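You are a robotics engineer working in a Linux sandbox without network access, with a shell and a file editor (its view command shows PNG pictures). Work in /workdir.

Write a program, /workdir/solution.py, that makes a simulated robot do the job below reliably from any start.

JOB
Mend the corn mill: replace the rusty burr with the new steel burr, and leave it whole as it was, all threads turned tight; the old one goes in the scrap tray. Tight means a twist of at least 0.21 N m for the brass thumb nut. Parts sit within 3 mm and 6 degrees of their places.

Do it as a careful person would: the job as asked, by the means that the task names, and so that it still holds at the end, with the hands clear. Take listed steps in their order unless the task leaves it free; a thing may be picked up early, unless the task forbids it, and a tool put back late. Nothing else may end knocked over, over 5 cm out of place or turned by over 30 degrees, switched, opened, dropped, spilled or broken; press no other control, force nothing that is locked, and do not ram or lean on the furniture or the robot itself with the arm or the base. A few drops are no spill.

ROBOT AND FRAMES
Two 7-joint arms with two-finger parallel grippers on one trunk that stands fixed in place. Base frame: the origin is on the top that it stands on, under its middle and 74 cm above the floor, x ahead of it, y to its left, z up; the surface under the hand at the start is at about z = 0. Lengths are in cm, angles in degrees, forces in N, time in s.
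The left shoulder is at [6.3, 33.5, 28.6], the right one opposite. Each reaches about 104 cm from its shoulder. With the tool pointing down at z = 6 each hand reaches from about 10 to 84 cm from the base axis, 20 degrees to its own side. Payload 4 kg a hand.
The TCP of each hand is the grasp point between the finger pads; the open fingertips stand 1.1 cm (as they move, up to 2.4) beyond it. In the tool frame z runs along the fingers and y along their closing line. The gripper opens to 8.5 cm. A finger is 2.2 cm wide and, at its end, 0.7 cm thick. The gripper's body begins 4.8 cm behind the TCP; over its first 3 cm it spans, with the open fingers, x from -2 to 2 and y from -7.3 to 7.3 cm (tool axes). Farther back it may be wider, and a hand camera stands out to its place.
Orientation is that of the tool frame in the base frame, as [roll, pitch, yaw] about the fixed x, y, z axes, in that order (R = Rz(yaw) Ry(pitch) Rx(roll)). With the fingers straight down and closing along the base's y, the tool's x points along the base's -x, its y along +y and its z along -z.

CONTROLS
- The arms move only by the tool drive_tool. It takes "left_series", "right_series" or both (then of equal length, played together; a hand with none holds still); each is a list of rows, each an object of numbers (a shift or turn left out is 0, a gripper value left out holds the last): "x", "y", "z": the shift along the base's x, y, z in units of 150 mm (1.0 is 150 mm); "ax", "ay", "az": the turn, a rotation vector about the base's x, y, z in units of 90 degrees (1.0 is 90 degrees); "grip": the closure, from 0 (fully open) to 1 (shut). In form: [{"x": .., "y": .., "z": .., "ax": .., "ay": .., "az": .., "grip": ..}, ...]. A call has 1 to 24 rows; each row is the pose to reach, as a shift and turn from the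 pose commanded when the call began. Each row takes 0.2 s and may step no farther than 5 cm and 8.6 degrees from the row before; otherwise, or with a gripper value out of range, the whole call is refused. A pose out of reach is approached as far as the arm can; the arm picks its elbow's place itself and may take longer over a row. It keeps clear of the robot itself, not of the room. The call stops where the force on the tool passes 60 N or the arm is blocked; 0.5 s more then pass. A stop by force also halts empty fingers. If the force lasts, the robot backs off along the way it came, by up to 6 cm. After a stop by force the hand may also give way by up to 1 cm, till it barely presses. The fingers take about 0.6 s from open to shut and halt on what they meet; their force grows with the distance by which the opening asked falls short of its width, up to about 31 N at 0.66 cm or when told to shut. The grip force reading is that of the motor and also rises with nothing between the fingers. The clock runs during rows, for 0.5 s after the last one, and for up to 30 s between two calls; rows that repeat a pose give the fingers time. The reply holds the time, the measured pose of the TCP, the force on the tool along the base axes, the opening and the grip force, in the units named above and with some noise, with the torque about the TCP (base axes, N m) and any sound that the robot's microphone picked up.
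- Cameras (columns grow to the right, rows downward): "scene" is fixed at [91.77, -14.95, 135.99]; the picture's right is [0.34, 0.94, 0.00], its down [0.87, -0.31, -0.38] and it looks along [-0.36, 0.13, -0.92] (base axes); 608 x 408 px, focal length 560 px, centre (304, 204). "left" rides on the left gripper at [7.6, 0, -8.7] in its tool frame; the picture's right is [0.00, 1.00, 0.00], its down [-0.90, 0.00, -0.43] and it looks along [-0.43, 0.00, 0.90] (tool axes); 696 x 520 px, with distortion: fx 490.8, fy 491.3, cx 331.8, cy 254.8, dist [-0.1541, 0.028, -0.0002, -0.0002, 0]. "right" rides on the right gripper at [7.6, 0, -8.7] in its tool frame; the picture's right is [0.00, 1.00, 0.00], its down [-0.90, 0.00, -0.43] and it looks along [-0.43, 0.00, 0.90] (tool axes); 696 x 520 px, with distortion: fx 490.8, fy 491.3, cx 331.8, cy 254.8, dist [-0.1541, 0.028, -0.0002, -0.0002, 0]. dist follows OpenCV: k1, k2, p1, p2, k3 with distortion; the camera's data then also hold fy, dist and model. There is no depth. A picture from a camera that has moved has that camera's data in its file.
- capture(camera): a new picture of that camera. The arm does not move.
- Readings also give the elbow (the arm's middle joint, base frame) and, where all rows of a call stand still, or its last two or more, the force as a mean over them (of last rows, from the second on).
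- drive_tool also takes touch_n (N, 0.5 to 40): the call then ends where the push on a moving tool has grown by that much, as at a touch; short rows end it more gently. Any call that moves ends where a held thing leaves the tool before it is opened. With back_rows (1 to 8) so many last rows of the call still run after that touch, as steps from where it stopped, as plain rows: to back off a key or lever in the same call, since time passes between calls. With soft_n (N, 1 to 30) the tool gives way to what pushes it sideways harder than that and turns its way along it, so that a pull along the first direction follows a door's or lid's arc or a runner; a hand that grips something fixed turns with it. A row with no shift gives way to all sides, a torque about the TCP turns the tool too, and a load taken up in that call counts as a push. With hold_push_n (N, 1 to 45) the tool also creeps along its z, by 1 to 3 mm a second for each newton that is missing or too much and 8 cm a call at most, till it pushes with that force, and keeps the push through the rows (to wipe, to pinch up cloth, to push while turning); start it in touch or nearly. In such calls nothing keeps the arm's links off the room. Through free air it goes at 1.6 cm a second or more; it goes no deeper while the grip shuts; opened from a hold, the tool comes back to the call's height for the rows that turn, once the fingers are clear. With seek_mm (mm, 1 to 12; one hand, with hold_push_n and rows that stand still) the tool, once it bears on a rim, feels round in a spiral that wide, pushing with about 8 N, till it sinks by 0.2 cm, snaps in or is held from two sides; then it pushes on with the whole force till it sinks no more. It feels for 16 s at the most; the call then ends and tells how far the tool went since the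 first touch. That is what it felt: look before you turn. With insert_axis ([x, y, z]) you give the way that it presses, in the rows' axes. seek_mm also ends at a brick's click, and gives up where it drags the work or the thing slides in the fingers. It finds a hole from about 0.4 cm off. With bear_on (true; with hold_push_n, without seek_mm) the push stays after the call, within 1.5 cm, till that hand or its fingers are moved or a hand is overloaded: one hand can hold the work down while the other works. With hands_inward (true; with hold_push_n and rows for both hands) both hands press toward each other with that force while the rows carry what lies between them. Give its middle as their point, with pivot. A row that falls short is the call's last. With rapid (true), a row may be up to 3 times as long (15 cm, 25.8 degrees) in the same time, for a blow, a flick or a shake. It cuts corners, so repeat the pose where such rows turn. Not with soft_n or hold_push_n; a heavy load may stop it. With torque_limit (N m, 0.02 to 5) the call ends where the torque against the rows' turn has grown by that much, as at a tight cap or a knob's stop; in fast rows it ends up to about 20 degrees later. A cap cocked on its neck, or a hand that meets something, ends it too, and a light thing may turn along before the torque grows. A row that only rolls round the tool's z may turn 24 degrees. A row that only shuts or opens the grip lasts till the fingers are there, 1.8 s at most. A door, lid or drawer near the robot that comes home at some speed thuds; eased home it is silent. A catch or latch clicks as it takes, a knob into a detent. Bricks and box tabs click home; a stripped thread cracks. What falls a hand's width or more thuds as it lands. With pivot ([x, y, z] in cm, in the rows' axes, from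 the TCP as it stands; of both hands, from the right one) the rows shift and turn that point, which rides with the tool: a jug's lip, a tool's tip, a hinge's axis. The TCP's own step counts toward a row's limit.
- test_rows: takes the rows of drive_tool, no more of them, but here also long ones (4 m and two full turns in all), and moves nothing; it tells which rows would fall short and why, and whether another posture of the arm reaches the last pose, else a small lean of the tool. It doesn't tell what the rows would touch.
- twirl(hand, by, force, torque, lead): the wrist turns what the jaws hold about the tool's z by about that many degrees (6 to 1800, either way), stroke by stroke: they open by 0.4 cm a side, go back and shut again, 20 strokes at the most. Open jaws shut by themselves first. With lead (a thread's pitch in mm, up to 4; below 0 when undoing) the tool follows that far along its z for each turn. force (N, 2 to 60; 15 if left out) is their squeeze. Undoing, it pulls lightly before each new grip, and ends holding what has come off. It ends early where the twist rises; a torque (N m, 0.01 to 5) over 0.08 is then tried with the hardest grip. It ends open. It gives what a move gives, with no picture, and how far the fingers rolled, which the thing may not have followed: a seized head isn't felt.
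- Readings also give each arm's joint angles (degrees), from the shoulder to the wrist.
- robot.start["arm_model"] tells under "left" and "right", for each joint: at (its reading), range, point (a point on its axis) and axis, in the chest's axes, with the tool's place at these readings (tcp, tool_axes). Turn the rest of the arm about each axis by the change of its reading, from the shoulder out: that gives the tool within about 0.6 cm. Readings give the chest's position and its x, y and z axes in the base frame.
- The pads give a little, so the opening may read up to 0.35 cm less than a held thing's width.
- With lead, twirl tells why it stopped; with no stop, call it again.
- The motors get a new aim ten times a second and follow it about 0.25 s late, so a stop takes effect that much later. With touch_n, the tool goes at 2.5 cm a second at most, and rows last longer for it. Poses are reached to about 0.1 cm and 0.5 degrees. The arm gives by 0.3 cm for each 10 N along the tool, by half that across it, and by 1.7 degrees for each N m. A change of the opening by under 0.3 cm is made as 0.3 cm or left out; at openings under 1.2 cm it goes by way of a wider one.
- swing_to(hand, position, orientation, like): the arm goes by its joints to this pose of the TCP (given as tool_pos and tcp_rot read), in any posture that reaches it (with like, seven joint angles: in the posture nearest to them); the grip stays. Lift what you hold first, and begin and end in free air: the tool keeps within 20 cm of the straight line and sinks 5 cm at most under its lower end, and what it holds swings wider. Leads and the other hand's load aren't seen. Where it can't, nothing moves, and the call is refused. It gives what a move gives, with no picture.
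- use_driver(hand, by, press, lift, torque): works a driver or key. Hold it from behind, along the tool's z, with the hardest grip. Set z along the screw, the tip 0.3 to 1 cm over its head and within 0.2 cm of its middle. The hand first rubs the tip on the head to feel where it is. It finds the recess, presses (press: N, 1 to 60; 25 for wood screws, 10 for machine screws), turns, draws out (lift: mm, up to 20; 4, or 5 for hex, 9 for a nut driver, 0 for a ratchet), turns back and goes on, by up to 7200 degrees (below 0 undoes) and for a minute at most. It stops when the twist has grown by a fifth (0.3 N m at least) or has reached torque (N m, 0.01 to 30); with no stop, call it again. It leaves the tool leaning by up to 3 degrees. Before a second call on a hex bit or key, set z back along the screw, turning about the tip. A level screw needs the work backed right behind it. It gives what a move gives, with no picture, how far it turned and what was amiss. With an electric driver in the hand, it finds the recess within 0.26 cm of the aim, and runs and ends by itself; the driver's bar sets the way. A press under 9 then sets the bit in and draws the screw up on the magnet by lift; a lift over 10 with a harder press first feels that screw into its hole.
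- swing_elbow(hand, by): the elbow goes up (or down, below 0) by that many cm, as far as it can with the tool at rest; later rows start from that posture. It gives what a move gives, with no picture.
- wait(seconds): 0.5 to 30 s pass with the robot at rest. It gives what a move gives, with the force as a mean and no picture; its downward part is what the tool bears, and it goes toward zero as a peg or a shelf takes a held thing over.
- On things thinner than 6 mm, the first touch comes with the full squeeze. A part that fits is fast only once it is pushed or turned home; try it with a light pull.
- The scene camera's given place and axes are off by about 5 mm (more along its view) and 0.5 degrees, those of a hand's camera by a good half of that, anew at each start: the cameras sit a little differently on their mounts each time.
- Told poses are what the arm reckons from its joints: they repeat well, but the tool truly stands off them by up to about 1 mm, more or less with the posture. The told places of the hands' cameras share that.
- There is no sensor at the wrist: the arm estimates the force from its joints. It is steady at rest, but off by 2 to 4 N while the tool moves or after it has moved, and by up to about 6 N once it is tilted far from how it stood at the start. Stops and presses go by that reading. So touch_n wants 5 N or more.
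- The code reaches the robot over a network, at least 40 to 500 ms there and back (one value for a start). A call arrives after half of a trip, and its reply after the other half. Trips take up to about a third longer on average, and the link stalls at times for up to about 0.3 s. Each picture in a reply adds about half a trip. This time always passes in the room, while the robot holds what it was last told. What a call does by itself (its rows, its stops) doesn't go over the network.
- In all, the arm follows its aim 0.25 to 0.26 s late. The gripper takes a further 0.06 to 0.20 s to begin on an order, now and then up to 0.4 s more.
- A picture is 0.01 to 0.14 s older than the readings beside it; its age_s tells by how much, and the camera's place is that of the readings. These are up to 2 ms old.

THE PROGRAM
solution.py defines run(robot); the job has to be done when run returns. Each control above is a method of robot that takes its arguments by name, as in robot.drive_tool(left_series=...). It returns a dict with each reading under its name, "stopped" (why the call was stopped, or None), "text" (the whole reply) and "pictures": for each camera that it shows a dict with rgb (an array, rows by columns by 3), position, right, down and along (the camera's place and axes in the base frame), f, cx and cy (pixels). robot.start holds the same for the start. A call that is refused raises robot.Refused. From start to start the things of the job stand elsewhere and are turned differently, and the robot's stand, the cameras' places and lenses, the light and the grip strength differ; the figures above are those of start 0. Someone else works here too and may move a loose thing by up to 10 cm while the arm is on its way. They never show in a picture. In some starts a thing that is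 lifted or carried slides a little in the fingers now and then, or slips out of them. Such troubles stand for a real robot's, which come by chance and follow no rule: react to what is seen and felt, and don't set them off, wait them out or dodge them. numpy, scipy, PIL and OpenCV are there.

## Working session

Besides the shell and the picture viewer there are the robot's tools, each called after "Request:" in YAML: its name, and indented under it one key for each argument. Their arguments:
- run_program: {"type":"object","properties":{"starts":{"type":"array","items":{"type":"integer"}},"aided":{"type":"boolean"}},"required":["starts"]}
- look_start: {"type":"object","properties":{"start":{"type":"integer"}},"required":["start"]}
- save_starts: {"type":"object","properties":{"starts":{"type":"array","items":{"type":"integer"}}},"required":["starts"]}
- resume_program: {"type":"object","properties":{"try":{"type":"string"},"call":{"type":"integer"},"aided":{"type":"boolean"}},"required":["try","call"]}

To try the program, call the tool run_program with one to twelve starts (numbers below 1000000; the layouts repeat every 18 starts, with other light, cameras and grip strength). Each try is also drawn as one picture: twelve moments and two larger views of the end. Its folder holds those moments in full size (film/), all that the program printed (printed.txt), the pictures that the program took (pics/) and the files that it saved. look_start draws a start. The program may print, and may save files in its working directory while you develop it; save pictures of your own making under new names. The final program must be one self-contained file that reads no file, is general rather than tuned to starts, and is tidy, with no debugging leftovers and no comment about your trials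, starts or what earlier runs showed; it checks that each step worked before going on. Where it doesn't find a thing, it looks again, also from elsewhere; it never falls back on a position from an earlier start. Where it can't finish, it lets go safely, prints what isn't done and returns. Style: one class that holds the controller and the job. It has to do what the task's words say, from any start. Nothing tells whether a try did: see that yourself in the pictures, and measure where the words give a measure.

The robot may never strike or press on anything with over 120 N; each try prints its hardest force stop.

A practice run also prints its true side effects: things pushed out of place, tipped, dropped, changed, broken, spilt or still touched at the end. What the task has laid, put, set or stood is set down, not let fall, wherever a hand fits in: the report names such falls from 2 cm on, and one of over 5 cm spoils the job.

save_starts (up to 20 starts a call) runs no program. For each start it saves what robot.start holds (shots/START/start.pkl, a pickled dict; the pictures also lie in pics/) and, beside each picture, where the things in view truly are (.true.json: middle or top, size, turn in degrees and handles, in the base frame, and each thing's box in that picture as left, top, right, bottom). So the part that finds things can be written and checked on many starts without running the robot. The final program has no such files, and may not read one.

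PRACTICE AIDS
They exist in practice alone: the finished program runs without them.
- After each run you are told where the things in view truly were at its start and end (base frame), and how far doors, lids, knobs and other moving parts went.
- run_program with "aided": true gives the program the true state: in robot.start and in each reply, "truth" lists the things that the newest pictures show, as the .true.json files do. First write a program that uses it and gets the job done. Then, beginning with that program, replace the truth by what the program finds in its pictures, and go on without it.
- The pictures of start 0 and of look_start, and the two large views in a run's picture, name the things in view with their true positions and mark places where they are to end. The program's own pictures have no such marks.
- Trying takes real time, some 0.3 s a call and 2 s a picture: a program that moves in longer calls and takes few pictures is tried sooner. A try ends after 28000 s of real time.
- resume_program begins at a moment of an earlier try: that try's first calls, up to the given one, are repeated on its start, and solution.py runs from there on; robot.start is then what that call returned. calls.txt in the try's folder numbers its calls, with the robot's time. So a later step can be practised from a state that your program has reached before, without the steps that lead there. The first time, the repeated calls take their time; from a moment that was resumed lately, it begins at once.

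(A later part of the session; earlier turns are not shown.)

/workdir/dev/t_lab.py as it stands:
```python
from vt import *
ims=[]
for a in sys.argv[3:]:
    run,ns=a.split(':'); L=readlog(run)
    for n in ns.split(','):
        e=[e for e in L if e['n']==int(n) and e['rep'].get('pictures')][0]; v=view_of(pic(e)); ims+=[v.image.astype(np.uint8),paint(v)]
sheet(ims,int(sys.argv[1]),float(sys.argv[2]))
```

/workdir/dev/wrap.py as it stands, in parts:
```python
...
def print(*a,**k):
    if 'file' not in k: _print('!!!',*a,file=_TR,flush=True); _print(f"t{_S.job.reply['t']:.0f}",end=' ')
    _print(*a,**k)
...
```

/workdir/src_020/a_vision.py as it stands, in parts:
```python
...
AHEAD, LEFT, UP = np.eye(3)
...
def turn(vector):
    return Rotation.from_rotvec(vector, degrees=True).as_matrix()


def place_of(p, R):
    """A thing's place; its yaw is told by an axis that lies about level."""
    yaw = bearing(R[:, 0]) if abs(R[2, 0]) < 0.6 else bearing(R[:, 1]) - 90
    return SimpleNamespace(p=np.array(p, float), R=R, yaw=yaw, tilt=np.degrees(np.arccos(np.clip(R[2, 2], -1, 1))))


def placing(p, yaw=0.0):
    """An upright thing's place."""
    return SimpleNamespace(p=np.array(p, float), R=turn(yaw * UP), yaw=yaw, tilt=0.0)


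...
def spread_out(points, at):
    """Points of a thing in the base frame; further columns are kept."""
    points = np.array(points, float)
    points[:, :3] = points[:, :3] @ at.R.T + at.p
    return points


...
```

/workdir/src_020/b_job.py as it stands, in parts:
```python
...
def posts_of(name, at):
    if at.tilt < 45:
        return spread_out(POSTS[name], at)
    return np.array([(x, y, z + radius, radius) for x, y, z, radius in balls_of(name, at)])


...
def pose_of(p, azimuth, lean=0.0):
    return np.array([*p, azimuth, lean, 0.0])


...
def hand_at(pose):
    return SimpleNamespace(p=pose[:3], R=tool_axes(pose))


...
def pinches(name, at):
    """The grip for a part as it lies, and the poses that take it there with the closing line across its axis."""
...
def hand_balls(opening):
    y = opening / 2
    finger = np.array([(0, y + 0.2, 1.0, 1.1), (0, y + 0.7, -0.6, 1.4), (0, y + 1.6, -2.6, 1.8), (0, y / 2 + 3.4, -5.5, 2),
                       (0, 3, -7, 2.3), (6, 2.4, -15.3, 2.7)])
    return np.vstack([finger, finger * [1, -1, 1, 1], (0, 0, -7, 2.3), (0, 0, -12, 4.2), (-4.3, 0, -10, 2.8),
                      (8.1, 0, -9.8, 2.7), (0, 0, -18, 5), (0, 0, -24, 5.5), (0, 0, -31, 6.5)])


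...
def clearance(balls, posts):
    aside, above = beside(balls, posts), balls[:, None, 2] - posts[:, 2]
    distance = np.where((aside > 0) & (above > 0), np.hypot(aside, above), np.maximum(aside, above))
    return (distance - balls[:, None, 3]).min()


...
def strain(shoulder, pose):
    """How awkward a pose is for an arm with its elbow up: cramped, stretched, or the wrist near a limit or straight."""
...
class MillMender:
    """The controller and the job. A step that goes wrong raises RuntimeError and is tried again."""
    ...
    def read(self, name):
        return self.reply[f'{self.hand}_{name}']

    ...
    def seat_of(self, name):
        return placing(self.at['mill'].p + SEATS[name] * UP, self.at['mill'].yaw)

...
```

```bash
cd /workdir && echo == 91 steel; awk '/DROP steel/{f=1} f' runs/021_start91/trace.txt | head -28 | cut -c1-200;  echo == 92 rusty; awk '/DROP rusty/{f=1} f' runs/021_start92/trace.txt | head -28 | cut -c1-200; for s in 91 94; do echo == $s crank; awk '/DROP crank/{f=1} f' runs/021_start$s/trace.txt | head -24 | cut -c1-200; done
```

```text
== 91 steel
   DROP steel burr row 3 50.85 -37.61 21.83 116.15 33.00 0.00
219 t420 install.carry.travel.move._series2:steel_burr  [47.00 -32.68 21.87 | 94 33.0 0.2] F1 0 0 Mz-0.03 w6.35 J-59 44 -64 96 6 65 92 e59  ['heard: thud']
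220 t421 install.carry.travel.move._series2.jaws:steel_burr  [46.98 -32.69 21.68 | 94 33.1 0.2] F1 0 -0 Mz0.0 w0.0 J-59 44 -64 96 7 65 93 e59  
!!! Trouble: dropped steel burr
221 t422 recover.jaws  [46.98 -32.69 21.68 | 94 33.1 0.2] F1 0 -0 Mz-0.01 w0.99 J-59 44 -64 96 7 65 93 e59  
222 t423 recover.move  [46.94 -32.70 28.75 | 94 33.0 0.1] F1 -0 -1 Mz-0.1 w0.99 J-60 40 -68 89 4 75 90 e61  
223 t426 install.seated.where.look_down_on.travel.move:steel_burr  [38.53 -37.50 36.53 | 32 20.3 0.1] F1 -0 -0 Mz-0.17 w8.43 J-103 -17 -57 105 -34 81 82 e69  
224 PIC install.seated.where.look_down_on:steel_burr
      fit steel burr [53.59 -29.71 2.20] yaw 162.5 tilt 180.0 e0.69 c1.00
225 t432 install.seated.where.glimpse.look_down_on.travel.move:steel_burr  [52.28 -30.59 19.54 | 34 5.2 0.3] F0 0 -1 Mz-0.06 w8.43 J-139 -42 -107 96 -47 73 77 e59  
226 PIC install.seated.where.glimpse.look_down_on:steel_burr
      fit steel burr [53.59 -29.59 2.20] yaw 160.4 tilt 180.0 e0.70 c1.00
227 t438 install.take.set_right.pinch_as_it_lies.reach_for.travel.move:steel_burr  [54.19 -29.78 9.32 | -19 -34.9 0.1] F-0 -1 -1 Mz-0.35 w7.75 J-163 -73 -115 54 -54 115 13 e40  
228 PIC install.take.set_right.pinch_as_it_lies.reach_for.confirm:steel_burr
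      fit steel burr [53.61 -29.60 2.20] yaw 160.5 tilt 180.0 e0.78 c0.62
229 t440 install.take.set_right.pinch_as_it_lies.reach_for.move:steel_burr  [54.24 -29.78 4.78 | -20 -34.9 0.1] F-0 -1 -1 Mz-0.1 w6.76 J-163 -77 -116 55 -56 112 13 e38  
230 PIC install.take.set_right.pinch_as_it_lies.reach_for.confirm:steel_burr
      fit steel burr [53.59 -29.57 2.20] yaw 160.3 tilt 180.0 e0.75 c0.33 NO
      fit steel burr [53.59 -29.57 2.20] yaw 160.4 tilt 180.0 e0.63 c0.33 NO
!!! Trouble: the steel burr is not where it was
231 t443 recover.move  [54.25 -29.82 11.76 | -20 -34.9 0.1] F0 -2 -1 Mz-0.28 w6.76 J-164 -70 -118 53 -51 116 11 e42  
232 t444 install.seated.where.look_down_on.travel.move:steel_burr  [51.26 -28.58 29.88 | -25 5.0 0.4] F0 0 0 Mz-0.21 w8.49 J-128 -42 -91 86 -43 88 10 e60  
233 PIC install.seated.where.look_down_on:steel_burr
      fit steel burr [53.54 -29.65 2.20] yaw 160.8 tilt 180.0 e0.63 c1.00
234 t450 install.seated.where.glimpse.look_down_on.travel.move:steel_burr  [52.07 -28.97 19.49 | -25 4.8 0.3] F0 0 1 Mz-0.23 w8.49 J-131 -48 -97 96 -50 76 16 e56  
235 PIC install.seated.where.glimpse.look_down_on:steel_burr
      fit steel burr [53.59 -29.62 2.20] yaw 160.0 tilt 180.0 e0.63 c1.00
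236 t454 install.take.set_right.pinch_as_it_lies.reach_for.travel.move:steel_burr  [54.24 -29.84 9.33 | -20 -35.2 0.1] F0 -2 -1 Mz-0.36 w7.75 J-165 -71 -120 54 -50 113 11 e41  
== 92 rusty
   DROP rusty burr row 3 58.40 11.94 21.75 12.59 33.00 0.20
166 t388 scrap.carry.travel.move._series2:rusty_burr  [67.77 19.66 21.76 | 30 33.0 0.7] F2 0 -1 Mz0.02 w6.36 J-128 -56 -147 47 -29 50 3 e52  ['heard: thud']
167 t389 scrap.carry.travel.move._series2.jaws:rusty_burr  [67.76 19.64 21.75 | 30 33.1 0.8] F2 0 -1 Mz0.05 w0.0 J-128 -56 -147 47 -29 50 3 e52  
!!! Trouble: dropped rusty burr
168 t390 recover.jaws  [67.76 19.64 21.75 | 30 33.1 0.8] F2 0 -1 Mz0.07 w0.99 J-128 -56 -147 47 -29 50 3 e52  
169 t391 recover.move  [67.68 19.61 28.79 | 30 33.0 0.7] F0 2 -2 Mz-0.12 w0.99 J-129 -54 -145 37 -29 61 0 e53  
170 t393 scrap.where.look_down_on.travel.move:rusty_burr  [55.41 8.91 33.02 | 41 35.3 0.0] F2 0 -2 Mz0.31 w8.53 J-120 -27 -145 82 -30 43 25 e66  
171 PIC scrap.where.look_down_on:rusty_burr
      fit rusty burr [56.81 11.44 0.00] yaw -6.7 tilt 0.0 e0.52 c1.00 ERR 0.01 0.14 -0.50 yaw 2.3 true tilt 169
172 t398 scrap.where.glimpse.look_down_on.travel.move:rusty_burr  [52.20 7.37 17.50 | 42 20.3 -0.1] F1 1 -0 Mz0.0 w8.53 J-123 -38 -149 87 -31 43 27 e62  
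173 PIC scrap.where.glimpse.look_down_on:rusty_burr
      fit rusty burr [56.88 11.47 0.00] yaw -9.9 tilt 0.0 e0.47 c1.00 ERR 0.08 0.17 -0.50 yaw -0.9 true tilt 169
174 t402 scrap.take.set_right.pinch_as_it_lies.reach_for.travel.move:rusty_burr  [56.82 11.48 9.34 | 50 -0.0 0.2] F0 2 2 Mz0.06 w7.79 J-131 -64 -148 42 -29 79 23 e46  
175 PIC scrap.take.set_right.pinch_as_it_lies.reach_for.confirm:rusty_burr
      fit rusty burr [56.81 11.34 0.00] yaw -8.3 tilt 0.0 e0.17 c0.81 NO ERR 0.01 0.04 -0.50 yaw 0.7 true tilt 169
      fit rusty burr [56.80 11.35 0.00] yaw -11.5 tilt 0.0 e0.17 c0.81 NO ERR 0.00 0.05 -0.50 yaw -2.5 true tilt 169
!!! Trouble: the rusty burr is not where it was
176 t404 recover.move  [56.86 11.40 16.31 | 50 0.1 0.2] F-1 -0 -1 Mz0.06 w7.79 J-132 -61 -146 35 -29 88 21 e48  
177 t406 scrap.where.look_down_on.travel.move:rusty_burr  [49.44 4.82 27.30 | 42 20.2 0.0] F-1 1 -1 Mz-0.01 w8.53 J-114 -30 -135 84 -30 56 26 e65  
178 PIC scrap.where.look_down_on:rusty_burr
      fit rusty burr [56.93 11.51 0.00] yaw -10.0 tilt 0.0 e0.46 c1.00 ERR 0.13 0.21 -0.50 yaw -1.0 true tilt 169
179 t411 scrap.where.glimpse.look_down_on.travel.move:rusty_burr  [52.37 7.32 17.46 | 42 19.9 -0.1] F2 2 -2 Mz0.01 w8.53 J-119 -40 -141 86 -38 46 32 e61  
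180 PIC scrap.where.glimpse.look_down_on:rusty_burr
      fit rusty burr [56.87 11.46 0.00] yaw -10.6 tilt 0.0 e0.47 c1.00 ERR 0.07 0.16 -0.50 yaw -1.6 true tilt 169
181 t416 scrap.take.set_right.pinch_as_it_lies.reach_for.travel.move:rusty_burr  [56.82 11.41 9.18 | 49 -0.0 0.0] F-0 3 -2 Mz-0.06 w7.79 J-130 -65 -143 42 -34 80 24 e46  
182 PIC scrap.take.set_right.pinch_as_it_lies.reach_for.confirm:rusty_burr
      fit rusty burr [56.86 11.39 0.00] yaw -9.4 tilt 0.0 e0.18 c0.81 NO ERR 0.06 0.09 -0.50 yaw -0.4 true tilt 169
      fit rusty burr [56.78 11.31 0.00] yaw -9.4 tilt 0.0 e0.16 c0.81 NO ERR -0.02 0.01 -0.50 yaw -0.4 true tilt 169
== 91 crank
   DROP crank row 3 53.34 -19.73 21.22 13.45 0.05 -0.05
86 t194 lay_aside.carry_aside.carry.travel.move._series2:crank  [54.46 -18.68 21.18 | -10 -0.0 -0.2] F-0 -1 -0 Mz-0.19 w2.45 J7 32 -16 82 9 67 -34 e64  
87 t195 lay_aside.carry_aside.carry.travel.move._series2.jaws:crank  [54.46 -18.68 21.18 | -10 0.1 -0.3] F-1 -0 0 Mz-0.18 w0.0 J7 32 -16 82 9 67 -35 e64  
!!! Trouble: dropped crank
88 t196 recover.jaws  [54.46 -18.68 21.17 | -10 0.1 -0.3] F-1 -0 0 Mz-0.18 w0.99 J7 32 -16 82 9 67 -35 e64  
89 t197 recover.move  [54.46 -18.66 28.19 | -10 0.2 -0.2] F0 -2 -1 Mz-0.16 w0.99 J6 29 -18 74 9 78 -34 e65  
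90 t199 lay_aside.set_right.awkward.where.look_down_on.travel.move:crank  [41.01 -15.03 33.15 | -14 35.1 -0.1] F-0 0 0 Mz-0.16 w8.53 J28 0 -24 113 38 58 -84 e71  
91 PIC lay_aside.set_right.awkward.where.look_down_on:crank
      fit crank [61.20 -16.38 1.30] yaw 8.4 tilt 82.0 e0.25 c0.85 NO ERR 0.64 -0.01 0.08 yaw 2.4 true tilt 125
92 t205 lay_aside.set_right.awkward.where.glimpse.look_down_on.travel.move:crank  [56.45 -14.67 16.29 | -15 35.1 -0.1] F-1 0 -0 Mz-0.23 w8.53 J27 29 -11 111 66 35 -105 e65  
93 PIC lay_aside.set_right.awkward.where.glimpse.look_down_on:crank
      fit crank [68.12 -16.35 0.00] yaw -174.9 tilt 0.0 e0.26 c0.91 NO ERR -2.56 1.51 1.10 yaw 179.1 true tilt 125
94 t212 lay_aside.set_right.awkward.where.look_down_on.travel.move:crank  [53.05 -35.25 33.11 | 76 35.1 0.2] F0 1 -1 Mz-0.04 w8.53 J-63 59 -99 81 32 80 51 e51  
95 PIC lay_aside.set_right.awkward.where.look_down_on:crank
      fit crank [60.63 -16.45 1.30] yaw 8.9 tilt 92.7 e0.45 c0.85 ERR 0.09 -0.06 -0.12 yaw 2.9 true tilt 125
96 t219 lay_aside.set_right.awkward.where.glimpse.look_down_on.travel.move:crank  [61.51 -21.80 18.39 | 45 19.9 0.1] F-1 0 0 Mz-0.18 w8.53 J-32 49 -67 90 46 53 3 e56  
97 PIC lay_aside.set_right.awkward.where.glimpse.look_down_on:crank
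      fit crank [60.78 -16.57 1.67] yaw 7.9 tilt 67.6 e0.38 c1.00 ERR 0.25 -0.06 0.56 yaw 1.9 true tilt 125
98 t224 lay_aside.set_right.pinch_as_it_lies.reach_for.travel.regroup.move:crank  [56.80 -23.06 41.04 | 45 20.1 -0.2] F0 -0 0 Mz-0.1 w8.53 J-38 35 -81 70 32 82 11 e63  
99 t228 lay_aside.set_right.pinch_as_it_lies.reach_for.travel.regroup.swing_over:crank swing_to [50.99 -27.02 46.05 | 8 25.2 0.1] F-0 0 -1 Mz-0.38 w8.53 J-3 2 -10 82 -0 71 1 e71  
!!! Trouble: the arm finds no way there
100 t228 lay_aside.set_right.pinch_as_it_lies.reach_for.travel.regroup.swing_over:crank swing_to [51.01 -27.01 46.02 | 8 25.2 0.1] F-0 0 -1 Mz-0.39 w8.53 J-3 2 -10 82 -0 71 1 e71  
!!! Trouble: the arm finds no way there
101 t229 lay_aside.set_right.pinch_as_it_lies.reach_for.travel.regroup.swing_over:crank swing_to [51.01 -27.01 46.03 | 8 25.2 0.1] F-0 0 -1 Mz-0.38 w8.53 J-3 2 -10 82 -0 71 1 e71  
== 94 crank
   DROP crank row 5 58.07 -14.10 21.34 165.91 0.00 0.00
85 t186 lay_aside.carry_aside.carry.travel.move._series2:crank  [60.35 -1.27 21.41 | 150 -3.3 0.3] F1 -1 -0 Mz0.03 w2.44 J12 60 -65 49 55 93 94 e50  ['heard: thud']
86 t187 lay_aside.carry_aside.carry.travel.move._series2.jaws:crank  [60.27 -1.29 21.39 | 150 -3.2 -0.3] F-2 -2 0 Mz-0.04 w0.0 J11 60 -66 51 55 92 94 e50  
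!!! Trouble: dropped crank
87 t188 recover.jaws  [60.27 -1.29 21.38 | 150 -3.2 -0.3] F-2 -2 0 Mz-0.03 w1.01 J11 60 -66 51 55 92 94 e50  
88 t189 recover.move  [60.27 -1.35 28.38 | 150 -3.2 -0.1] F-0 -2 -1 Mz0.08 w1.01 J16 56 -64 39 54 101 100 e52  
89 t192 lay_aside.set_right.awkward.where.look_down_on.travel.move:crank  [50.44 -14.83 33.09 | 63 34.9 -0.4] F-1 -1 -3 Mz-0.12 w8.48 J-51 30 -81 100 10 46 36 e66  
90 PIC lay_aside.set_right.awkward.where.look_down_on:crank
      fit crank [55.08 -18.03 1.30] yaw -26.6 tilt 82.0 e0.60 c0.74 ERR 0.16 -0.04 -0.02 yaw 0.4 true tilt 78
91 t198 lay_aside.set_right.awkward.where.glimpse.look_down_on.travel.move:crank  [59.16 -19.86 19.46 | 46 4.9 -0.4] F-3 -1 0 Mz0.14 w8.48 J-12 42 -45 79 30 66 10 e60  
92 PIC lay_aside.set_right.awkward.where.glimpse.look_down_on:crank
      fit crank [54.86 -17.91 1.24] yaw -26.3 tilt 78.3 e0.61 c0.96 ERR -0.06 0.08 -0.18 yaw 0.7 true tilt 78
93 t204 lay_aside.set_right.pinch_as_it_lies.reach_for.travel.regroup.move:crank  [57.52 -21.75 41.03 | 46 5.1 -0.5] F0 -0 -2 Mz-0.01 w8.44 J-10 34 -48 50 24 99 19 e64  
94 t207 lay_aside.set_right.pinch_as_it_lies.reach_for.travel.regroup.swing_over:crank swing_to [60.99 -26.94 46.06 | 7 25.1 0.3] F0 -1 -2 Mz-0.05 w8.48 J11 15 8 66 -4 74 3 e69  
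!!! Trouble: the arm finds no way there
95 t208 lay_aside.set_right.pinch_as_it_lies.reach_for.travel.regroup.swing_over:crank swing_to [60.99 -26.95 46.07 | 7 25.1 0.3] F0 -1 -2 Mz-0.03 w8.48 J11 15 8 66 -3 74 3 e69  
!!! Trouble: the arm finds no way there
96 t208 lay_aside.set_right.pinch_as_it_lies.reach_for.travel.regroup.swing_over:crank swing_to [60.99 -26.95 46.06 | 7 25.0 0.3] F1 -1 -2 Mz-0.04 w8.48 J11 15 8 66 -3 74 3 e69  
!!! Trouble: the arm finds no way there
97 t209 lay_aside.set_right.pinch_as_it_lies.reach_for.travel.regroup.swing_over:crank swing_to [60.99 -26.95 46.06 | 7 25.0 0.3] F0 -1 -2 Mz-0.05 w8.48 J11 15 8 66 -3 74 3 e69  
!!! Trouble: the arm finds no way there
98 t210 lay_aside.set_right.pinch_as_it_lies.reach_for.travel.regroup.swing_over:crank swing_to [60.99 -26.95 46.06 | 7 25.0 0.3] F0 -1 -2 Mz-0.03 w8.48 J11 15 8 66 -3 74 3 e69  
!!! Trouble: the arm finds no way there
99 t211 lay_aside.set_right.pinch_as_it_lies.reach_for.travel.regroup.swing_over:crank swing_to [60.99 -26.95 46.06 | 7 25.0 0.3] F0 -1 -2 Mz-0.03 w8.48 J11 15 8 66 -3 74 3 e69  
```

```bash
cd /workdir && echo == 88; awk '/DROP nut/{f=1} f' runs/021_start88/trace.txt | head -40 | cut -c1-330;  echo == 97 rusty; awk '/DROP rusty/{f=1} f' runs/021_start97/trace.txt | grep -v "^[0-9]* t" | head -40 | cut -c1-160; echo == 94 steel;  awk '/DROP steel/{f=1} f' runs/021_start94/trace.txt | grep  "fit\|!!!\|SPOT\|pinch.jaws\|loosely.move" | head -70 | cut -c1-180
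```

```text
== 88
   DROP nut row 7 -0.33 -15.32 21.49 29.67 0.00 0.00
50 t129 lay_aside.carry_aside.carry.travel.move._series2:nut  [-5.99 -17.86 17.66 | 15 0.3 0.1] F-0 -1 -0 Mz-0.08 w3.85 J110 35 11 82 -7 64 -113 e63  ['heard: thud']
51 t130 lay_aside.carry_aside.carry.travel.move._series2.jaws:nut  [-5.88 -17.89 17.67 | 15 0.3 0.1] F-0 -1 0 Mz-0.17 w0.0 J110 36 11 82 -7 64 -113 e63  
!!! Trouble: dropped nut
52 t131 recover.jaws  [-5.88 -17.89 17.66 | 15 0.3 0.1] F-0 -1 0 Mz-0.18 w0.99 J110 36 11 82 -7 64 -113 e63  
53 t132 recover.move  [-5.86 -17.91 24.73 | 15 0.3 0.0] F-1 -0 -0 Mz0.1 w0.99 J110 32 12 75 -6 74 -114 e64  
54 t136 lay_aside.set_right.nut_is_shut_in.where.look_down_on.travel.move:nut  [-5.38 -15.76 34.84 | -88 4.3 0.3] F-1 -0 -0 Mz0.24 w8.47 J97 24 -12 70 7 83 -20 e67  
55 t137 lay_aside.set_right.nut_is_shut_in.where.look_down_on.travel.move:nut  [-5.33 -15.53 36.32 | -104 5.0 0.3] F-0 -0 -0 Mz-0.12 w8.47 J93 23 -16 68 7 84 -4 e67  
56 PIC lay_aside.set_right.nut_is_shut_in.where.look_down_on:nut
      fit nut [17.06 -2.03 14.50] yaw 0.0 tilt 0.0 e0.00 c0.00 NO ERR 21.76 26.17 14.50 yaw 0.0 true tilt 180
      fit nut [14.46 -7.82 8.40] yaw 0.0 tilt 0.0 e0.25 c0.00 NO ERR 19.16 20.38 8.40 yaw 0.0 true tilt 180
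      fit nut [17.07 -7.03 9.70] yaw 0.0 tilt 0.0 e0.50 c0.00 NO ERR 21.77 21.17 9.70 yaw 0.0 true tilt 180
      fit nut [-4.62 -28.18 1.80] yaw 180.0 tilt 180.0 e0.77 c1.00 ERR 0.08 0.02 0.00 yaw 0.0 true tilt 180
    test lay_aside.set_right.nut_is_shut_in.where.glimpse.look_down_on.travel.way_over.reachable:nut left hand would fall short: row 1 (row 1: the arm would meet the robot's body; short by 10.1 cm and 22.0 degrees; no clear posture reaches the last pose from here; it does with the tool turned by [4.0
    test lay_aside.set_right.nut_is_shut_in.where.glimpse.look_down_on.travel.way_over.reachable:nut left hand would fall short: row 2 (row 2: the arm would meet the robot's body; short by 4.2 cm and 16.0 degrees; no clear posture reaches the last pose from here; it does with the tool turned by [4.0,
    test lay_aside.set_right.nut_is_shut_in.where.glimpse.look_down_on.travel.way_over.reachable:nut left hand would fall short: row 2 (row 2: the arm would meet the robot's body; short by 10.5 cm and 13.0 degrees; no clear posture reaches the last pose from here; it does with the tool turned by [4.0
57 t145 lay_aside.set_right.nut_is_shut_in.where.glimpse.look_down_on.travel.move:nut  [-6.64 -22.41 18.04 | -70 19.6 0.1] F-2 1 1 Mz0.31 w8.47 J102 32 -12 91 28 45 -59 e64  
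58 PIC lay_aside.set_right.nut_is_shut_in.where.glimpse.look_down_on:nut
      fit nut [-4.67 -28.19 1.80] yaw 180.0 tilt 180.0 e0.79 c1.00 ERR 0.03 0.01 0.00 yaw 0.0 true tilt 180
59 t150 lay_aside.set_right.pinch_as_it_lies.reach_for.travel.move:nut  [-5.14 -27.36 9.53 | -60 44.9 -0.1] F-2 0 1 Mz0.08 w5.39 J88 59 -51 101 104 73 -128 e51  
60 PIC lay_aside.set_right.pinch_as_it_lies.reach_for.confirm:nut
      fit nut [-4.69 -28.20 1.80] yaw 180.0 tilt 180.0 e0.83 c0.93 ERR 0.01 -0.00 0.00 yaw 0.0 true tilt 180
61 t152 lay_aside.set_right.pinch_as_it_lies.reach_for.move:nut  [-5.15 -27.34 5.09 | -60 44.9 -0.1] F-2 -0 1 Mz0.1 w4.4 J89 64 -49 101 108 73 -133 e48  
62 PIC lay_aside.set_right.pinch_as_it_lies.reach_for.confirm:nut
      fit nut [-4.68 -28.20 1.80] yaw 180.0 tilt 180.0 e0.77 c0.93 ERR 0.02 0.00 0.00 yaw 0.0 true tilt 180
63 t154 lay_aside.set_right.pinch_as_it_lies.reach_for.move:nut  [-5.17 -27.36 4.49 | -60 44.9 -0.1] F-2 1 1 Mz0.2 w4.4 J89 65 -48 101 109 73 -133 e47  
64 t155 lay_aside.set_right.pinch_as_it_lies.reach_for.move:nut  [-5.08 -27.37 2.56 | -60 44.9 -0.1] F-3 0 1 Mz0.3 w4.4 J90 67 -47 100 111 73 -135 e46  
65 t157 lay_aside.set_right.pinch_as_it_lies.pinch.jaws:nut  [-5.09 -27.36 2.56 | -60 44.9 -0.2] F-2 -0 1 Mz0.38 w3.08 J90 67 -47 100 111 73 -135 e46  
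66 t158 lay_aside.set_right.pinch_as_it_lies.lift.move:nut  [-5.11 -27.33 5.53 | -60 44.8 -0.2] F-1 0 0 Mz-0.07 w3.08 J89 63 -49 101 108 73 -133 e48  
   SPOT nut 30 -14 0 90
67 t160 lay_aside.set_right.carry_aside.carry.travel.regroup.move:nut  [-2.12 -24.63 26.66 | -60 44.9 -0.2] F-3 -0 0 Mz0.2 w3.08 J73 50 -78 99 94 88 -110 e56  
68 t161 lay_aside.set_right.carry_aside.carry.travel.regroup.move:nut  [-2.14 -24.62 26.80 | -60 44.9 -0.2] F-1 0 -0 Mz-0.09 w3.08 J73 49 -78 99 94 88 -109 e56  
68 lay_aside.set_right.carry_aside.carry.travel.regroup.swing_over:nut swing_to REFUSED it found no way there; nothing moved
!!! Trouble: it found no way there; nothing moved
69 t164 recover.lift.move  [-2.15 -24.56 28.25 | -60 44.9 -0.2] F-3 1 0 Mz0.26 w3.08 J75 70 -105 98 113 118 -102 e43  
!!! Trouble: the arm fell short
   SPOT nut 30 -14 0 90
70 t165 lay_aside.set_right.carry_aside.carry.travel.regroup.move:nut  [-2.14 -24.56 28.26 | -60 44.9 -0.2] F-3 1 0 Mz0.24 w3.08 J75 70 -105 98 113 118 -102 e43  
71 t166 lay_aside.set_right.carry_aside.carry.travel.regroup.move:nut  [-2.14 -24.56 28.25 | -60 44.9 -0.2] F-3 1 0 Mz0.25 w3.08 J75 70 -105 98 113 118 -102 e43  
71 lay_aside.set_right.carry_aside.carry.travel.regroup.swing_over:nut swing_to REFUSED it found no way there; nothing moved
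== 97 rusty
   DROP rusty burr row 4 58.94 -28.84 21.70 69.90 33.00 -0.05
!!! Trouble: dropped rusty burr
158 PIC scrap.where.look_down_on:rusty_burr
      fit rusty burr [65.73 -33.48 0.00] yaw -28.2 tilt 0.0 e0.47 c1.00 ERR -0.07 -0.28 -1.20 yaw -4.2 true tilt 152
160 PIC scrap.where.glimpse.look_down_on:rusty_burr
      fit rusty burr [65.79 -33.45 0.00] yaw -24.2 tilt 0.0 e0.26 c0.81 NO ERR -0.01 -0.25 -1.20 yaw -0.2 true tilt 152
162 PIC scrap.where.look_down_on:rusty_burr
      fit rusty burr [65.60 -33.40 0.00] yaw -18.1 tilt 0.0 e0.43 c0.94 ERR -0.20 -0.20 -1.20 yaw 5.9 true tilt 152
164 PIC scrap.where.glimpse.look_down_on:rusty_burr
      fit rusty burr [65.73 -33.42 0.00] yaw -18.0 tilt 0.0 e0.29 c0.75 NO ERR -0.07 -0.22 -1.20 yaw 6.0 true tilt 152
165 PIC scrap.where.look_at_scene:rusty_burr
      fit rusty burr [65.85 -32.59 0.00] yaw 2.8 tilt 0.0 e0.32 c0.88 NO ERR 0.05 0.61 -1.20 yaw 26.8 true tilt 152
167 PIC scrap.where.glimpse.look_down_on:rusty_burr
      fit rusty burr [65.44 -32.82 2.80] yaw -34.7 tilt 90.0 e0.33 c0.94 NO ERR 0.54 -0.25 0.50 yaw -10.7 true tilt 152
169 PIC scrap.where.look_down_on:rusty_burr
      fit rusty burr [66.71 -33.23 2.82] yaw -195.1 tilt 91.3 e0.44 c1.00 ERR -0.15 0.25 0.49 yaw 8.9 true tilt 152
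171 PIC scrap.where.glimpse.look_down_on:rusty_burr
      fit rusty burr [65.54 -33.66 0.00] yaw -20.8 tilt 0.0 e0.30 c1.00 NO ERR -0.26 -0.46 -1.20 yaw 3.2 true tilt 152
172 PIC scrap.where.look_at_scene:rusty_burr
      fit rusty burr [65.87 -32.61 0.00] yaw 2.6 tilt 0.0 e0.30 c0.88 NO ERR 0.07 0.59 -1.20 yaw 26.6 true tilt 152
174 PIC scrap.where.glimpse.look_down_on:rusty_burr
      fit rusty burr [66.31 -33.30 -0.07] yaw -25.9 tilt 17.6 e0.33 c0.81 NO ERR 0.33 -0.38 -1.32 yaw -1.9 true tilt 152
176 PIC scrap.where.look_down_on:rusty_burr
      fit rusty burr [66.25 -33.26 0.00] yaw -25.8 tilt 22.0 e0.46 c0.81 ERR 0.20 -0.38 -1.28 yaw -1.8 true tilt 152
178 PIC scrap.where.glimpse.look_down_on:rusty_burr
      fit rusty burr [67.48 -31.52 2.80] yaw -127.2 tilt 90.0 e0.24 c0.94 NO ERR 1.02 0.80 0.50 yaw 16.8 true tilt 152
180 PIC scrap.where.look_down_on:rusty_burr
      fit rusty burr [64.94 -32.55 2.80] yaw -42.4 tilt 90.0 e0.39 c0.67 ERR -0.04 -0.09 0.50 yaw -18.4 true tilt 152
182 PIC scrap.where.glimpse.look_down_on:rusty_burr
      fit rusty burr [66.50 -33.57 2.80] yaw -36.6 tilt 90.0 e0.36 c0.94 NO ERR 1.59 -1.03 0.50 yaw -12.6 true tilt 152
!!! Trouble: the arm finds no way there
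186 PIC scrap.where.look_down_on:rusty_burr
      fit rusty burr [39.13 -24.70 3.50] yaw 1.7 tilt 90.0 e0.26 c0.75 NO ERR -25.57 8.53 1.20 yaw 25.7 true tilt 152
188 PIC scrap.where.glimpse.look_down_on:rusty_burr
      fit rusty burr [43.75 -33.43 3.50] yaw -252.2 tilt 90.0 e0.28 c0.08 NO ERR -22.39 0.82 1.20 yaw 11.8 true tilt 152
190 PIC scrap.where.look_down_on:rusty_burr
      fit rusty burr [42.71 -23.30 3.50] yaw 74.7 tilt 90.0 e0.16 c0.83 NO ERR -22.80 10.96 1.20 yaw -21.3 true tilt 152
192 PIC scrap.where.glimpse.look_down_on:rusty_burr
      fit rusty burr [43.67 -21.08 3.50] yaw -90.5 tilt 90.0 e0.38 c0.86 NO ERR -22.14 11.02 1.20 yaw -6.5 true tilt 152
!!! Trouble: the rusty burr is nowhere to be seen
== 94 steel
!!! Trouble: dropped steel burr
      fit steel burr [53.04 -26.98 6.20] yaw 18.9 tilt 0.0 e0.17 c0.92 NO ERR 10.54 -11.08 6.20 yaw 28.9 true tilt 180
      fit steel burr [42.48 -15.78 2.20] yaw 174.2 tilt 180.0 e0.63 c1.00 ERR -0.02 0.12 0.00 yaw 4.2 true tilt 180
      fit steel burr [42.52 -15.79 2.20] yaw 170.6 tilt 180.0 e0.68 c1.00 ERR 0.02 0.11 0.00 yaw 0.6 true tilt 180
      fit steel burr [42.50 -15.82 2.20] yaw 170.3 tilt 180.0 e0.81 c1.00 ERR 0.00 0.08 0.00 yaw 0.3 true tilt 180
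      fit steel burr [42.48 -15.82 2.20] yaw 170.2 tilt 180.0 e0.80 c1.00 ERR -0.02 0.08 0.00 yaw 0.2 true tilt 180
240 t455 install.take.set_right.pinch_as_it_lies.pinch.jaws:steel_burr  [42.01 -15.13 2.27 | -50 45.1 -0.6] F-1 -0 -2 Mz0.11 w5.61 J80 56 33 114 30 33 -134 e52  
   SPOT steel burr 38 -34 0 0
243 t463 install.take.set_right.put_down_loosely.move:steel_burr  [38.29 -35.03 3.61 | -85 -44.8 -1.0] F0 -2 -5 Mz-0.1 w5.61 J-47 52 -19 111 -25 50 -31 e54 stopped in row 9 (right 
245 t466 install.take.set_right.put_down_loosely.move:steel_burr  [38.53 -37.85 10.35 | -85 -44.8 -1.0] F-1 -2 -2 Mz-0.2 w6.8 J-49 44 -18 108 -24 62 -34 e59  
      fit steel burr [53.75 -24.82 3.50] yaw 5.3 tilt 90.0 e0.23 c0.88 NO ERR 16.74 9.19 0.70 yaw 0.3 true tilt 90
      fit steel burr [50.74 -30.31 3.50] yaw 39.2 tilt 90.0 e0.23 c0.81 NO ERR 13.49 4.28 0.70 yaw -25.8 true tilt 90
      fit steel burr [38.29 -34.93 2.80] yaw -266.2 tilt 90.0 e0.49 c1.00 ERR 0.11 0.06 0.00 yaw 28.8 true tilt 90
      fit steel burr [37.78 -32.76 2.79] yaw -84.8 tilt 90.0 e0.71 c1.00 ERR -0.22 0.05 -0.01 yaw -29.8 true tilt 90
      fit steel burr [38.15 -32.76 2.79] yaw -85.2 tilt 90.0 e0.76 c1.00 ERR 0.14 0.04 -0.01 yaw 29.8 true tilt 90
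      fit steel burr [38.07 -32.76 2.79] yaw -84.8 tilt 90.0 e0.69 c0.92 ERR 0.07 0.04 -0.01 yaw -29.8 true tilt 90
260 t499 install.take.set_right.pinch_as_it_lies.pinch.jaws:steel_burr  [38.21 -34.69 3.51 | 96 44.9 -0.1] F-1 -4 1 Mz-0.19 w5.61 J-77 90 -81 111 50 64 75 e29  
   SPOT steel burr 38 -34 0 0
264 t509 install.take.set_right.put_down_loosely.move:steel_burr  [38.14 -33.33 2.17 | 75 -45.2 0.5] F-0 -2 0 Mz0.17 w5.61 J11 57 -27 108 53 73 -0 e52 stopped in row 7 (right hand)
266 t511 install.take.set_right.put_down_loosely.move:steel_burr  [38.86 -30.60 9.06 | 75 -45.2 0.5] F0 -2 2 Mz0.01 w6.8 J12 50 -30 105 46 81 6 e56  
      fit steel burr [37.96 -34.03 2.20] yaw 175.9 tilt 180.0 e0.68 c1.00
      fit steel burr [37.96 -34.03 2.20] yaw 175.3 tilt 180.0 e0.68 c1.00
      fit steel burr [37.98 -34.10 2.20] yaw 175.2 tilt 180.0 e0.73 c1.00
      fit steel burr [37.96 -34.12 2.20] yaw 174.9 tilt 180.0 e0.74 c1.00
277 t532 install.take.set_right.pinch_as_it_lies.pinch.jaws:steel_burr  [37.76 -34.88 2.35 | 75 45.2 0.1] F-3 -3 -1 Mz-0.17 w5.61 J-78 68 -54 124 20 26 96 e45  
   SPOT steel burr 38 -34 0 0
280 t539 install.take.set_right.put_down_loosely.move:steel_burr  [38.32 -32.79 3.57 | 80 -44.8 0.6] F-0 -2 -1 Mz0.3 w5.61 J25 51 -9 111 44 62 11 e55 stopped in row 9 (right hand):
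282 t542 install.take.set_right.put_down_loosely.move:steel_burr  [38.81 -29.93 10.43 | 80 -44.6 0.6] F0 -1 2 Mz-0.07 w6.8 J26 43 -12 107 38 72 17 e59  
      fit steel burr [38.06 -32.87 2.80] yaw -100.6 tilt 90.0 e0.60 c1.00 ERR -0.24 0.05 0.00 yaw 29.4 true tilt 90
      fit steel burr [37.80 -35.08 2.80] yaw 79.4 tilt 90.0 e0.65 c1.00 ERR -0.10 0.01 0.00 yaw 29.4 true tilt 90
      fit steel burr [38.10 -35.12 2.80] yaw 80.2 tilt 90.0 e0.72 c1.00 ERR 0.18 -0.03 0.00 yaw -29.8 true tilt 90
      fit steel burr [38.16 -35.12 2.80] yaw 80.7 tilt 90.0 e0.63 c0.83 ERR 0.24 -0.03 0.00 yaw -29.3 true tilt 90
294 t565 install.take.set_right.pinch_as_it_lies.pinch.jaws:steel_burr  [38.46 -33.21 3.63 | -99 45.0 -0.1] F2 -2 2 Mz-0.06 w5.61 J55 56 36 113 9 46 -132 e52  
   SPOT steel burr 38 -34 0 0
297 t572 install.take.set_right.put_down_loosely.move:steel_burr  [38.23 -34.73 2.20 | -75 -44.8 0.4] F-1 -3 -3 Mz-0.35 w5.61 J-47 57 -23 107 -15 52 -34 e52 stopped in row 8 (right
299 t575 install.take.set_right.put_down_loosely.move:steel_burr  [38.95 -37.45 9.01 | -75 -44.8 0.4] F-1 -3 -2 Mz-0.24 w6.8 J-49 49 -23 103 -16 64 -36 e56  
      fit steel burr [38.04 -33.85 2.20] yaw -155.9 tilt 180.0 e0.63 c1.00 ERR 0.04 0.05 0.00 yaw -3.9 true tilt 180
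      fit steel burr [38.01 -33.84 2.20] yaw -153.1 tilt 180.0 e0.62 c1.00 ERR 0.01 0.06 0.00 yaw -1.1 true tilt 180
      fit steel burr [38.00 -33.86 2.20] yaw -152.4 tilt 180.0 e0.82 c1.00 ERR -0.00 0.04 0.00 yaw -0.4 true tilt 180
      fit steel burr [38.01 -33.87 2.20] yaw -152.6 tilt 180.0 e0.81 c1.00 ERR 0.01 0.03 0.00 yaw -0.6 true tilt 180
310 t597 install.take.set_right.pinch_as_it_lies.pinch.jaws:steel_burr  [37.78 -33.14 2.35 | -73 44.8 0.2] F-1 -1 -0 Mz0.41 w5.61 J61 54 30 130 45 25 -156 e53  
   SPOT steel burr 38 -34 0 0
313 t605 install.take.set_right.put_down_loosely.move:steel_burr  [38.12 -35.17 3.53 | -85 -45.6 0.1] F-2 -3 -4 Mz-0.21 w5.61 J-58 57 -33 112 -12 46 -44 e52 stopped in row 8 (right
315 t608 install.take.set_right.put_down_loosely.move:steel_burr  [38.31 -38.09 10.39 | -85 -45.4 0.2] F-2 -3 -2 Mz-0.23 w6.8 J-61 48 -34 108 -13 58 -45 e57  
!!! Trouble: the steel burr will not stand
      fit steel burr [53.80 -24.78 3.50] yaw 2.6 tilt 90.0 e0.25 c0.88 NO ERR 16.90 9.17 0.70 yaw -2.4 true tilt 90
      fit steel burr [52.51 -25.32 3.50] yaw -246.2 tilt 90.0 e0.21 c0.88 NO ERR 14.06 9.59 0.70 yaw -11.2 true tilt 90
      fit steel burr [38.31 -34.91 2.80] yaw -264.4 tilt 90.0 e0.52 c1.00 ERR 0.21 0.09 0.00 yaw -29.4 true tilt 90
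      fit steel burr [37.94 -34.97 2.74] yaw -265.0 tilt 90.1 e0.73 c1.00 ERR -0.15 0.02 -0.07 yaw 30.0 true tilt 90
      fit steel burr [38.16 -34.93 2.74] yaw -265.2 tilt 90.1 e0.66 c1.00 ERR 0.07 0.06 -0.07 yaw 29.8 true tilt 90
      fit steel burr [38.11 -34.98 2.74] yaw -265.0 tilt 90.1 e0.59 c1.00 ERR 0.01 0.01 -0.07 yaw -30.0 true tilt 90
332 t644 install.take.set_right.pinch_as_it_lies.pinch.jaws:steel_burr  [37.89 -33.13 3.52 | -85 45.4 0.5] F-0 -2 3 Mz0.16 w5.61 J42 49 9 122 47 46 -164 e56  
   SPOT steel burr 38 -34 0 0
335 t651 install.take.set_right.put_down_loosely.move:steel_burr  [38.15 -34.69 2.19 | -75 -44.2 0.1] F-2 -4 -5 Mz-0.24 w5.61 J-60 64 -45 107 9 50 -58 e47 stopped in row 7 (right h
337 t654 install.take.set_right.put_down_loosely.move:steel_burr  [38.88 -37.46 9.08 | -75 -44.1 0.2] F-1 -3 -2 Mz-0.03 w6.8 J-63 58 -49 103 6 61 -59 e52  
      fit steel burr [37.99 -33.92 0.00] yaw 4.9 tilt 0.0 e0.91 c1.00 ERR -0.01 0.08 0.00 yaw -0.1 true tilt 0
      fit steel burr [37.96 -33.93 0.00] yaw 5.0 tilt 0.0 e0.90 c1.00 ERR -0.04 0.07 0.00 yaw -0.0 true tilt 0
      fit steel burr [37.96 -33.92 0.00] yaw 5.0 tilt 0.0 e0.96 c1.00 ERR -0.04 0.08 0.00 yaw -0.0 true tilt 0
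      fit steel burr [37.97 -33.91 0.00] yaw 5.0 tilt 0.0 e0.95 c1.00 ERR -0.03 0.09 0.00 yaw -0.0 true tilt 0
348 t674 install.take.pinch.jaws:steel_burr  [37.94 -33.58 3.01 | -85 32.8 0.1] F-0 -2 2 Mz0.3 w5.52 J23 42 -7 126 57 42 -167 e60  
      fit steel burr [37.95 -33.93 0.04] yaw 5.0 tilt 0.0 e0.95 c1.00 ERR 0.05 0.07 0.04 yaw -0.0 true tilt 0
      fit steel burr [53.05 -27.11 18.95] yaw 0.1 tilt 0.3 e0.89 c1.00 ERR 0.05 0.09 0.05 yaw 0.1 true tilt 0
      fit steel burr [53.05 -27.14 18.28] yaw 0.1 tilt 0.3 e0.88 c1.00 ERR 0.05 0.06 0.08 yaw 0.1 true tilt 0
      fit steel burr [53.00 -27.02 6.27] yaw 0.1 tilt 0.3 e0.71 c0.92 ERR 0.00 0.08 0.07 yaw 0.1 true tilt 0
      fit steel burr [53.04 -26.98 6.20] yaw 0.1 tilt 0.0 e0.85 c1.00 ERR 0.04 0.12 0.00 yaw 0.1 true tilt 0
!!! RESULT steel burr True  275s [([53.0, -27.1, 7.3], 0)]
!!! end
```

```bash
cd /workdir && cat dev/t_lies.py | head -40; cat > dev/t_pinch.py <<'EOF'
import sys,numpy as np
G={}; exec(open('/workdir/src/a_vision.py').read()+open('/workdir/src/b_job.py').read(),G); globals().update({k:v for k,v in G.items() if k!='__builtins__'})
class R: start={}
def case(mill,crank,tilt,things):
    J=MillMender(R); J.hand='right'; J.shoulder=np.array([6.3,-33.5,28.6]); J.aim=pose_of((50,-20,30),20)
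    J.at['mill']=placing(mill,0)
    for n in ('hopper','rusty burr'): J.at[n]=J.seat_of(n)
    for n,(p,y) in things.items(): J.at[n]=placing(p,y)
    for s in (1,-1):
        at=J.at['crank']=place_of(crank[:3],turn(crank[3]*UP)@turn(s*tilt*AHEAD))
        grip,poses=pinches('crank',at); print('side',s,'knob',(at.p+at.R@grip.point).round(1))
        for p in poses:
            b=spread_out(hand_balls(grip.opening+1),hand_at(p))
            print(p.round(1),{n:round(clearance(b,posts_of(n,a)),1) for n,a in J.at.items() if n!='crank' and clearance(b,posts_of(n,a))<1},round(strain(J.shoulder,p),1))
case((53,-27,0),(54.86,-17.91,1.24,-26.3),78,{'steel burr':((62.4,-12.4,0),0),'tray':((77.7,-30.2,0),0),'nut':((68.1,-19.9,0),0)})
EOF
python dev/t_pinch.py
```

```text
"""run the real wide search on all pictures taken after the drops of run 012"""
import sys,os,re,time; sys.path.insert(0,'/workdir/dev'); from log import *
os.makedirs('/tmp/tl',exist_ok=True); os.chdir('/tmp/tl'); exec(open('/workdir/src/a_vision.py').read()+open('/workdir/src/b_job.py').read()+open('/workdir/dev/wrap.py').read().split('_plausible=')[0])
MID={'nut':(0,0,0.9),'crank':(4.9,0,2.7),'hopper':(0,0,3.85),'steel burr':(0,0,1.1),'rusty burr':(0,0,1.1)}
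ims=[]
for s in sys.argv[1:]:
    s,_,only=s.partition(':')
    run=f'012_start{s}'; J=MillMender(SimpleNamespace(start={})); drops={}; FOUND={}; name=None; true={}; n=0
    for l in open(f'/workdir/runs/{run}/trace.txt'):
        w=l.replace('[',' ').replace(']',' ').split()
        if w and w[0]=='fit' and ' NO' not in l and w[1] in('mill','leaflet','tray') and (name is None or w[1]=='tray'): J.at[w[1]]=placing([float(w[2]),float(w[3]),0],float(w[6]))
        if 'DROP' in l and 'NOT' not in l: name=l.split('DROP ')[1].split(' row')[0]; k=0
        if name and len(w)>1 and w[1]=='PIC' and (len(w)==2 or w[2]=='look_down_on' or w[2].startswith('look_at')): drops[int(w[0])]=name
    last=None; known={}
    for e in readlog(run):
        r=e['rep']
        if 't' in r: last=r
        if not(r.get('pictures') and e['name']=='capture'): continue
        h=list(r['pictures'])[0]
        if h!='scene': J.hand=h
        for t in r.get('truth') or []: known[t['name']]=t
        if e['n'] not in drops or only and str(e['n']) not in only.split(','): continue
        name=drops[e['n']]; v=view_of(pic(e)); mill=J.at['mill']
        if h!='scene':
            v=remounted(v,e['mount']); hide_fingers(v,SimpleNamespace(p=np.array(last[h+'_tool_pos']),R=Rotation.from_euler('xyz',last[h+'_tcp_rot'],degrees=True).as_matrix()),last[h+'_gripper_width'])
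        for o in SEATS:
            t=_true(list(known.values()),o); J.at.pop(o,None)
            if t is not None and o!=name and t.tilt<15 and t.p[2]>-1: J.at[o]=placing(t.p,t.yaw)
            elif o in FOUND and o!=name: J.at[o]=FOUND[o]
        J.tumbled={name}; c=v.p-v.R[:,2]*v.p[2]/v.R[2,2]; t0=time.time()
        f=J.best_fit(name,v,mill if h=='scene' else placing(c),50 if h=='scene' else 25)
        if plausible(f) and v.p[2]<28: FOUND[name]=f
        T=[t for t in r.get('truth') or [] if t['name']==_N[name]]; m=f.p+f.R@MID[name]
        d=np.linalg.norm(m-T[0]['centre']) if T else None
        print(s,e['n'],h[:2],name,f'z{v.p[2]:.0f} tilt {f.tilt:.0f} e{f.edges:.2f} c{f.colours:.2f}','OK' if plausible(f) else 'hint' if f.colours>0.7 else 'no',(f"true {T[0]['tilt']} z{T[0]['centre'][2]:.0f} d{d:.1f}" if T else f'unseen {m.round(0)}'),'FALSE' if plausible(f) and (d is None or d>1.5 or abs(f.tilt-T[0]['tilt'])>25) else '',f'{time.time()-t0:.0f}s',flush=True)
        if only:
            im=v.image.astype(np.uint8); u=J.uncluttered(v,name); im[u.labels==HIDDEN]=im[u.labels==HIDDEN]*[0.7,0.7,1]
            th=min([SHAPES[name],*FALLEN[name]],key=lambda t:np.abs(t.rest.R[2]-f.R[2]).sum()); uv,_,seen=edges_in(u,th.edges,f.p,f.R)
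            for a in uv[seen]: cv2.circle(im,tuple(map(int,a*8)),6,(0,255,0),-1,cv2.LINE_AA,3)
            cv2.putText(im,f"{s}:{e['n']}",(5,20),0,0.6,(255,255,0),2); ims.append(cv2.resize(im,(696,520)))
side 1 knob [ 62.3 -25.4   2. ]
[ 62.7 -24.6   3.2  63.7 -35.    0. ] {'mill': np.float64(0.2), 'hopper': np.float64(0.1)} 1.6
[ 62.5 -25.1   3.4  63.7 -15.    0. ] {'mill': np.float64(0.4), 'hopper': np.float64(-0.6)} 0.0
[ 62.3 -25.4   3.4  63.7   0.    0. ] {'mill': np.float64(-0.4), 'hopper': np.float64(-2.0)} 0.0
[ 62.1 -25.8   3.4  63.7  15.    0. ] {'mill': np.float64(-1.3), 'hopper': np.float64(-3.5), 'rusty burr': np.float64(-0.1)} 0.0
[ 62.  -26.1   3.3  63.7  30.    0. ] {'mill': np.float64(-2.0), 'hopper': np.float64(-4.7), 'rusty burr': np.float64(-1.3)} 0.0
[ 61.8 -26.3   3.   63.7  45.    0. ] {'mill': np.float64(-2.6), 'hopper': np.float64(-5.3), 'rusty burr': np.float64(-1.9)} 0.0
[ 61.9 -26.2   3.2 243.7 -35.    0. ] {'mill': np.float64(-2.2), 'hopper': np.float64(-5.0), 'rusty burr': np.float64(-1.6)} 12.9
[ 62.1 -25.8   3.4 243.7 -15.    0. ] {'mill': np.float64(-1.3), 'hopper': np.float64(-3.5), 'rusty burr': np.float64(-0.1)} 11.1
[ 62.3 -25.4   3.4 243.7   0.    0. ] {'mill': np.float64(-0.4), 'hopper': np.float64(-2.0)} 9.8
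[ 62.5 -25.1   3.4 243.7  15.    0. ] {'mill': np.float64(0.4), 'hopper': np.float64(-0.6)} 8.9
[ 62.6 -24.7   3.3 243.7  30.    0. ] {'mill': np.float64(0.3), 'hopper': np.float64(0.1)} 8.7
[ 62.8 -24.5   3.  243.7  45.    0. ] {'mill': np.float64(0.2), 'hopper': np.float64(0.2)} 15.6
side -1 knob [ 65.3 -19.3   2. ]
[ 65.7 -18.5   3.2  63.7 -35.    0. ] {'steel burr': np.float64(0.7), 'nut': np.float64(-0.5)} 13.3
[ 65.5 -18.9   3.4  63.7 -15.    0. ] {'nut': np.float64(-0.5)} 0.4
[ 65.3 -19.3   3.4  63.7   0.    0. ] {'nut': np.float64(-0.5)} 0.0
[ 65.2 -19.6   3.4  63.7  15.    0. ] {'hopper': np.float64(0.3), 'nut': np.float64(-0.5)} 0.0
[ 65.  -19.9   3.3  63.7  30.    0. ] {'hopper': np.float64(-0.8), 'nut': np.float64(-0.5)} 0.0
[ 64.9 -20.2   3.   63.7  45.    0. ] {'mill': np.float64(-0.1), 'hopper': np.float64(-2.2), 'nut': np.float64(-0.6)} 0.1
[ 65.  -20.    3.2 243.7 -35.    0. ] {'mill': np.float64(-0.0), 'hopper': np.float64(-2.5), 'nut': np.float64(-0.5)} 11.6
[ 65.2 -19.6   3.4 243.7 -15.    0. ] {'hopper': np.float64(-1.1), 'nut': np.float64(-0.5)} 10.0
[ 65.3 -19.3   3.4 243.7   0.    0. ] {'hopper': np.float64(0.1), 'nut': np.float64(-0.5)} 9.0
[ 65.5 -18.9   3.4 243.7  15.    0. ] {'nut': np.float64(-0.5)} 8.6
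[ 65.7 -18.6   3.3 243.7  30.    0. ] {'steel burr': np.float64(0.8), 'nut': np.float64(-0.5)} 13.3
[ 65.8 -18.3   3.  243.7  45.    0. ] {'steel burr': np.float64(0.3), 'nut': np.float64(-0.6)} 28.9
```

```bash
cd /workdir/dev && python t_lab.py 4 0.6 021_start94:92 021_start91:97 021_start97:160,174 && echo ok
```

```text
ok
```

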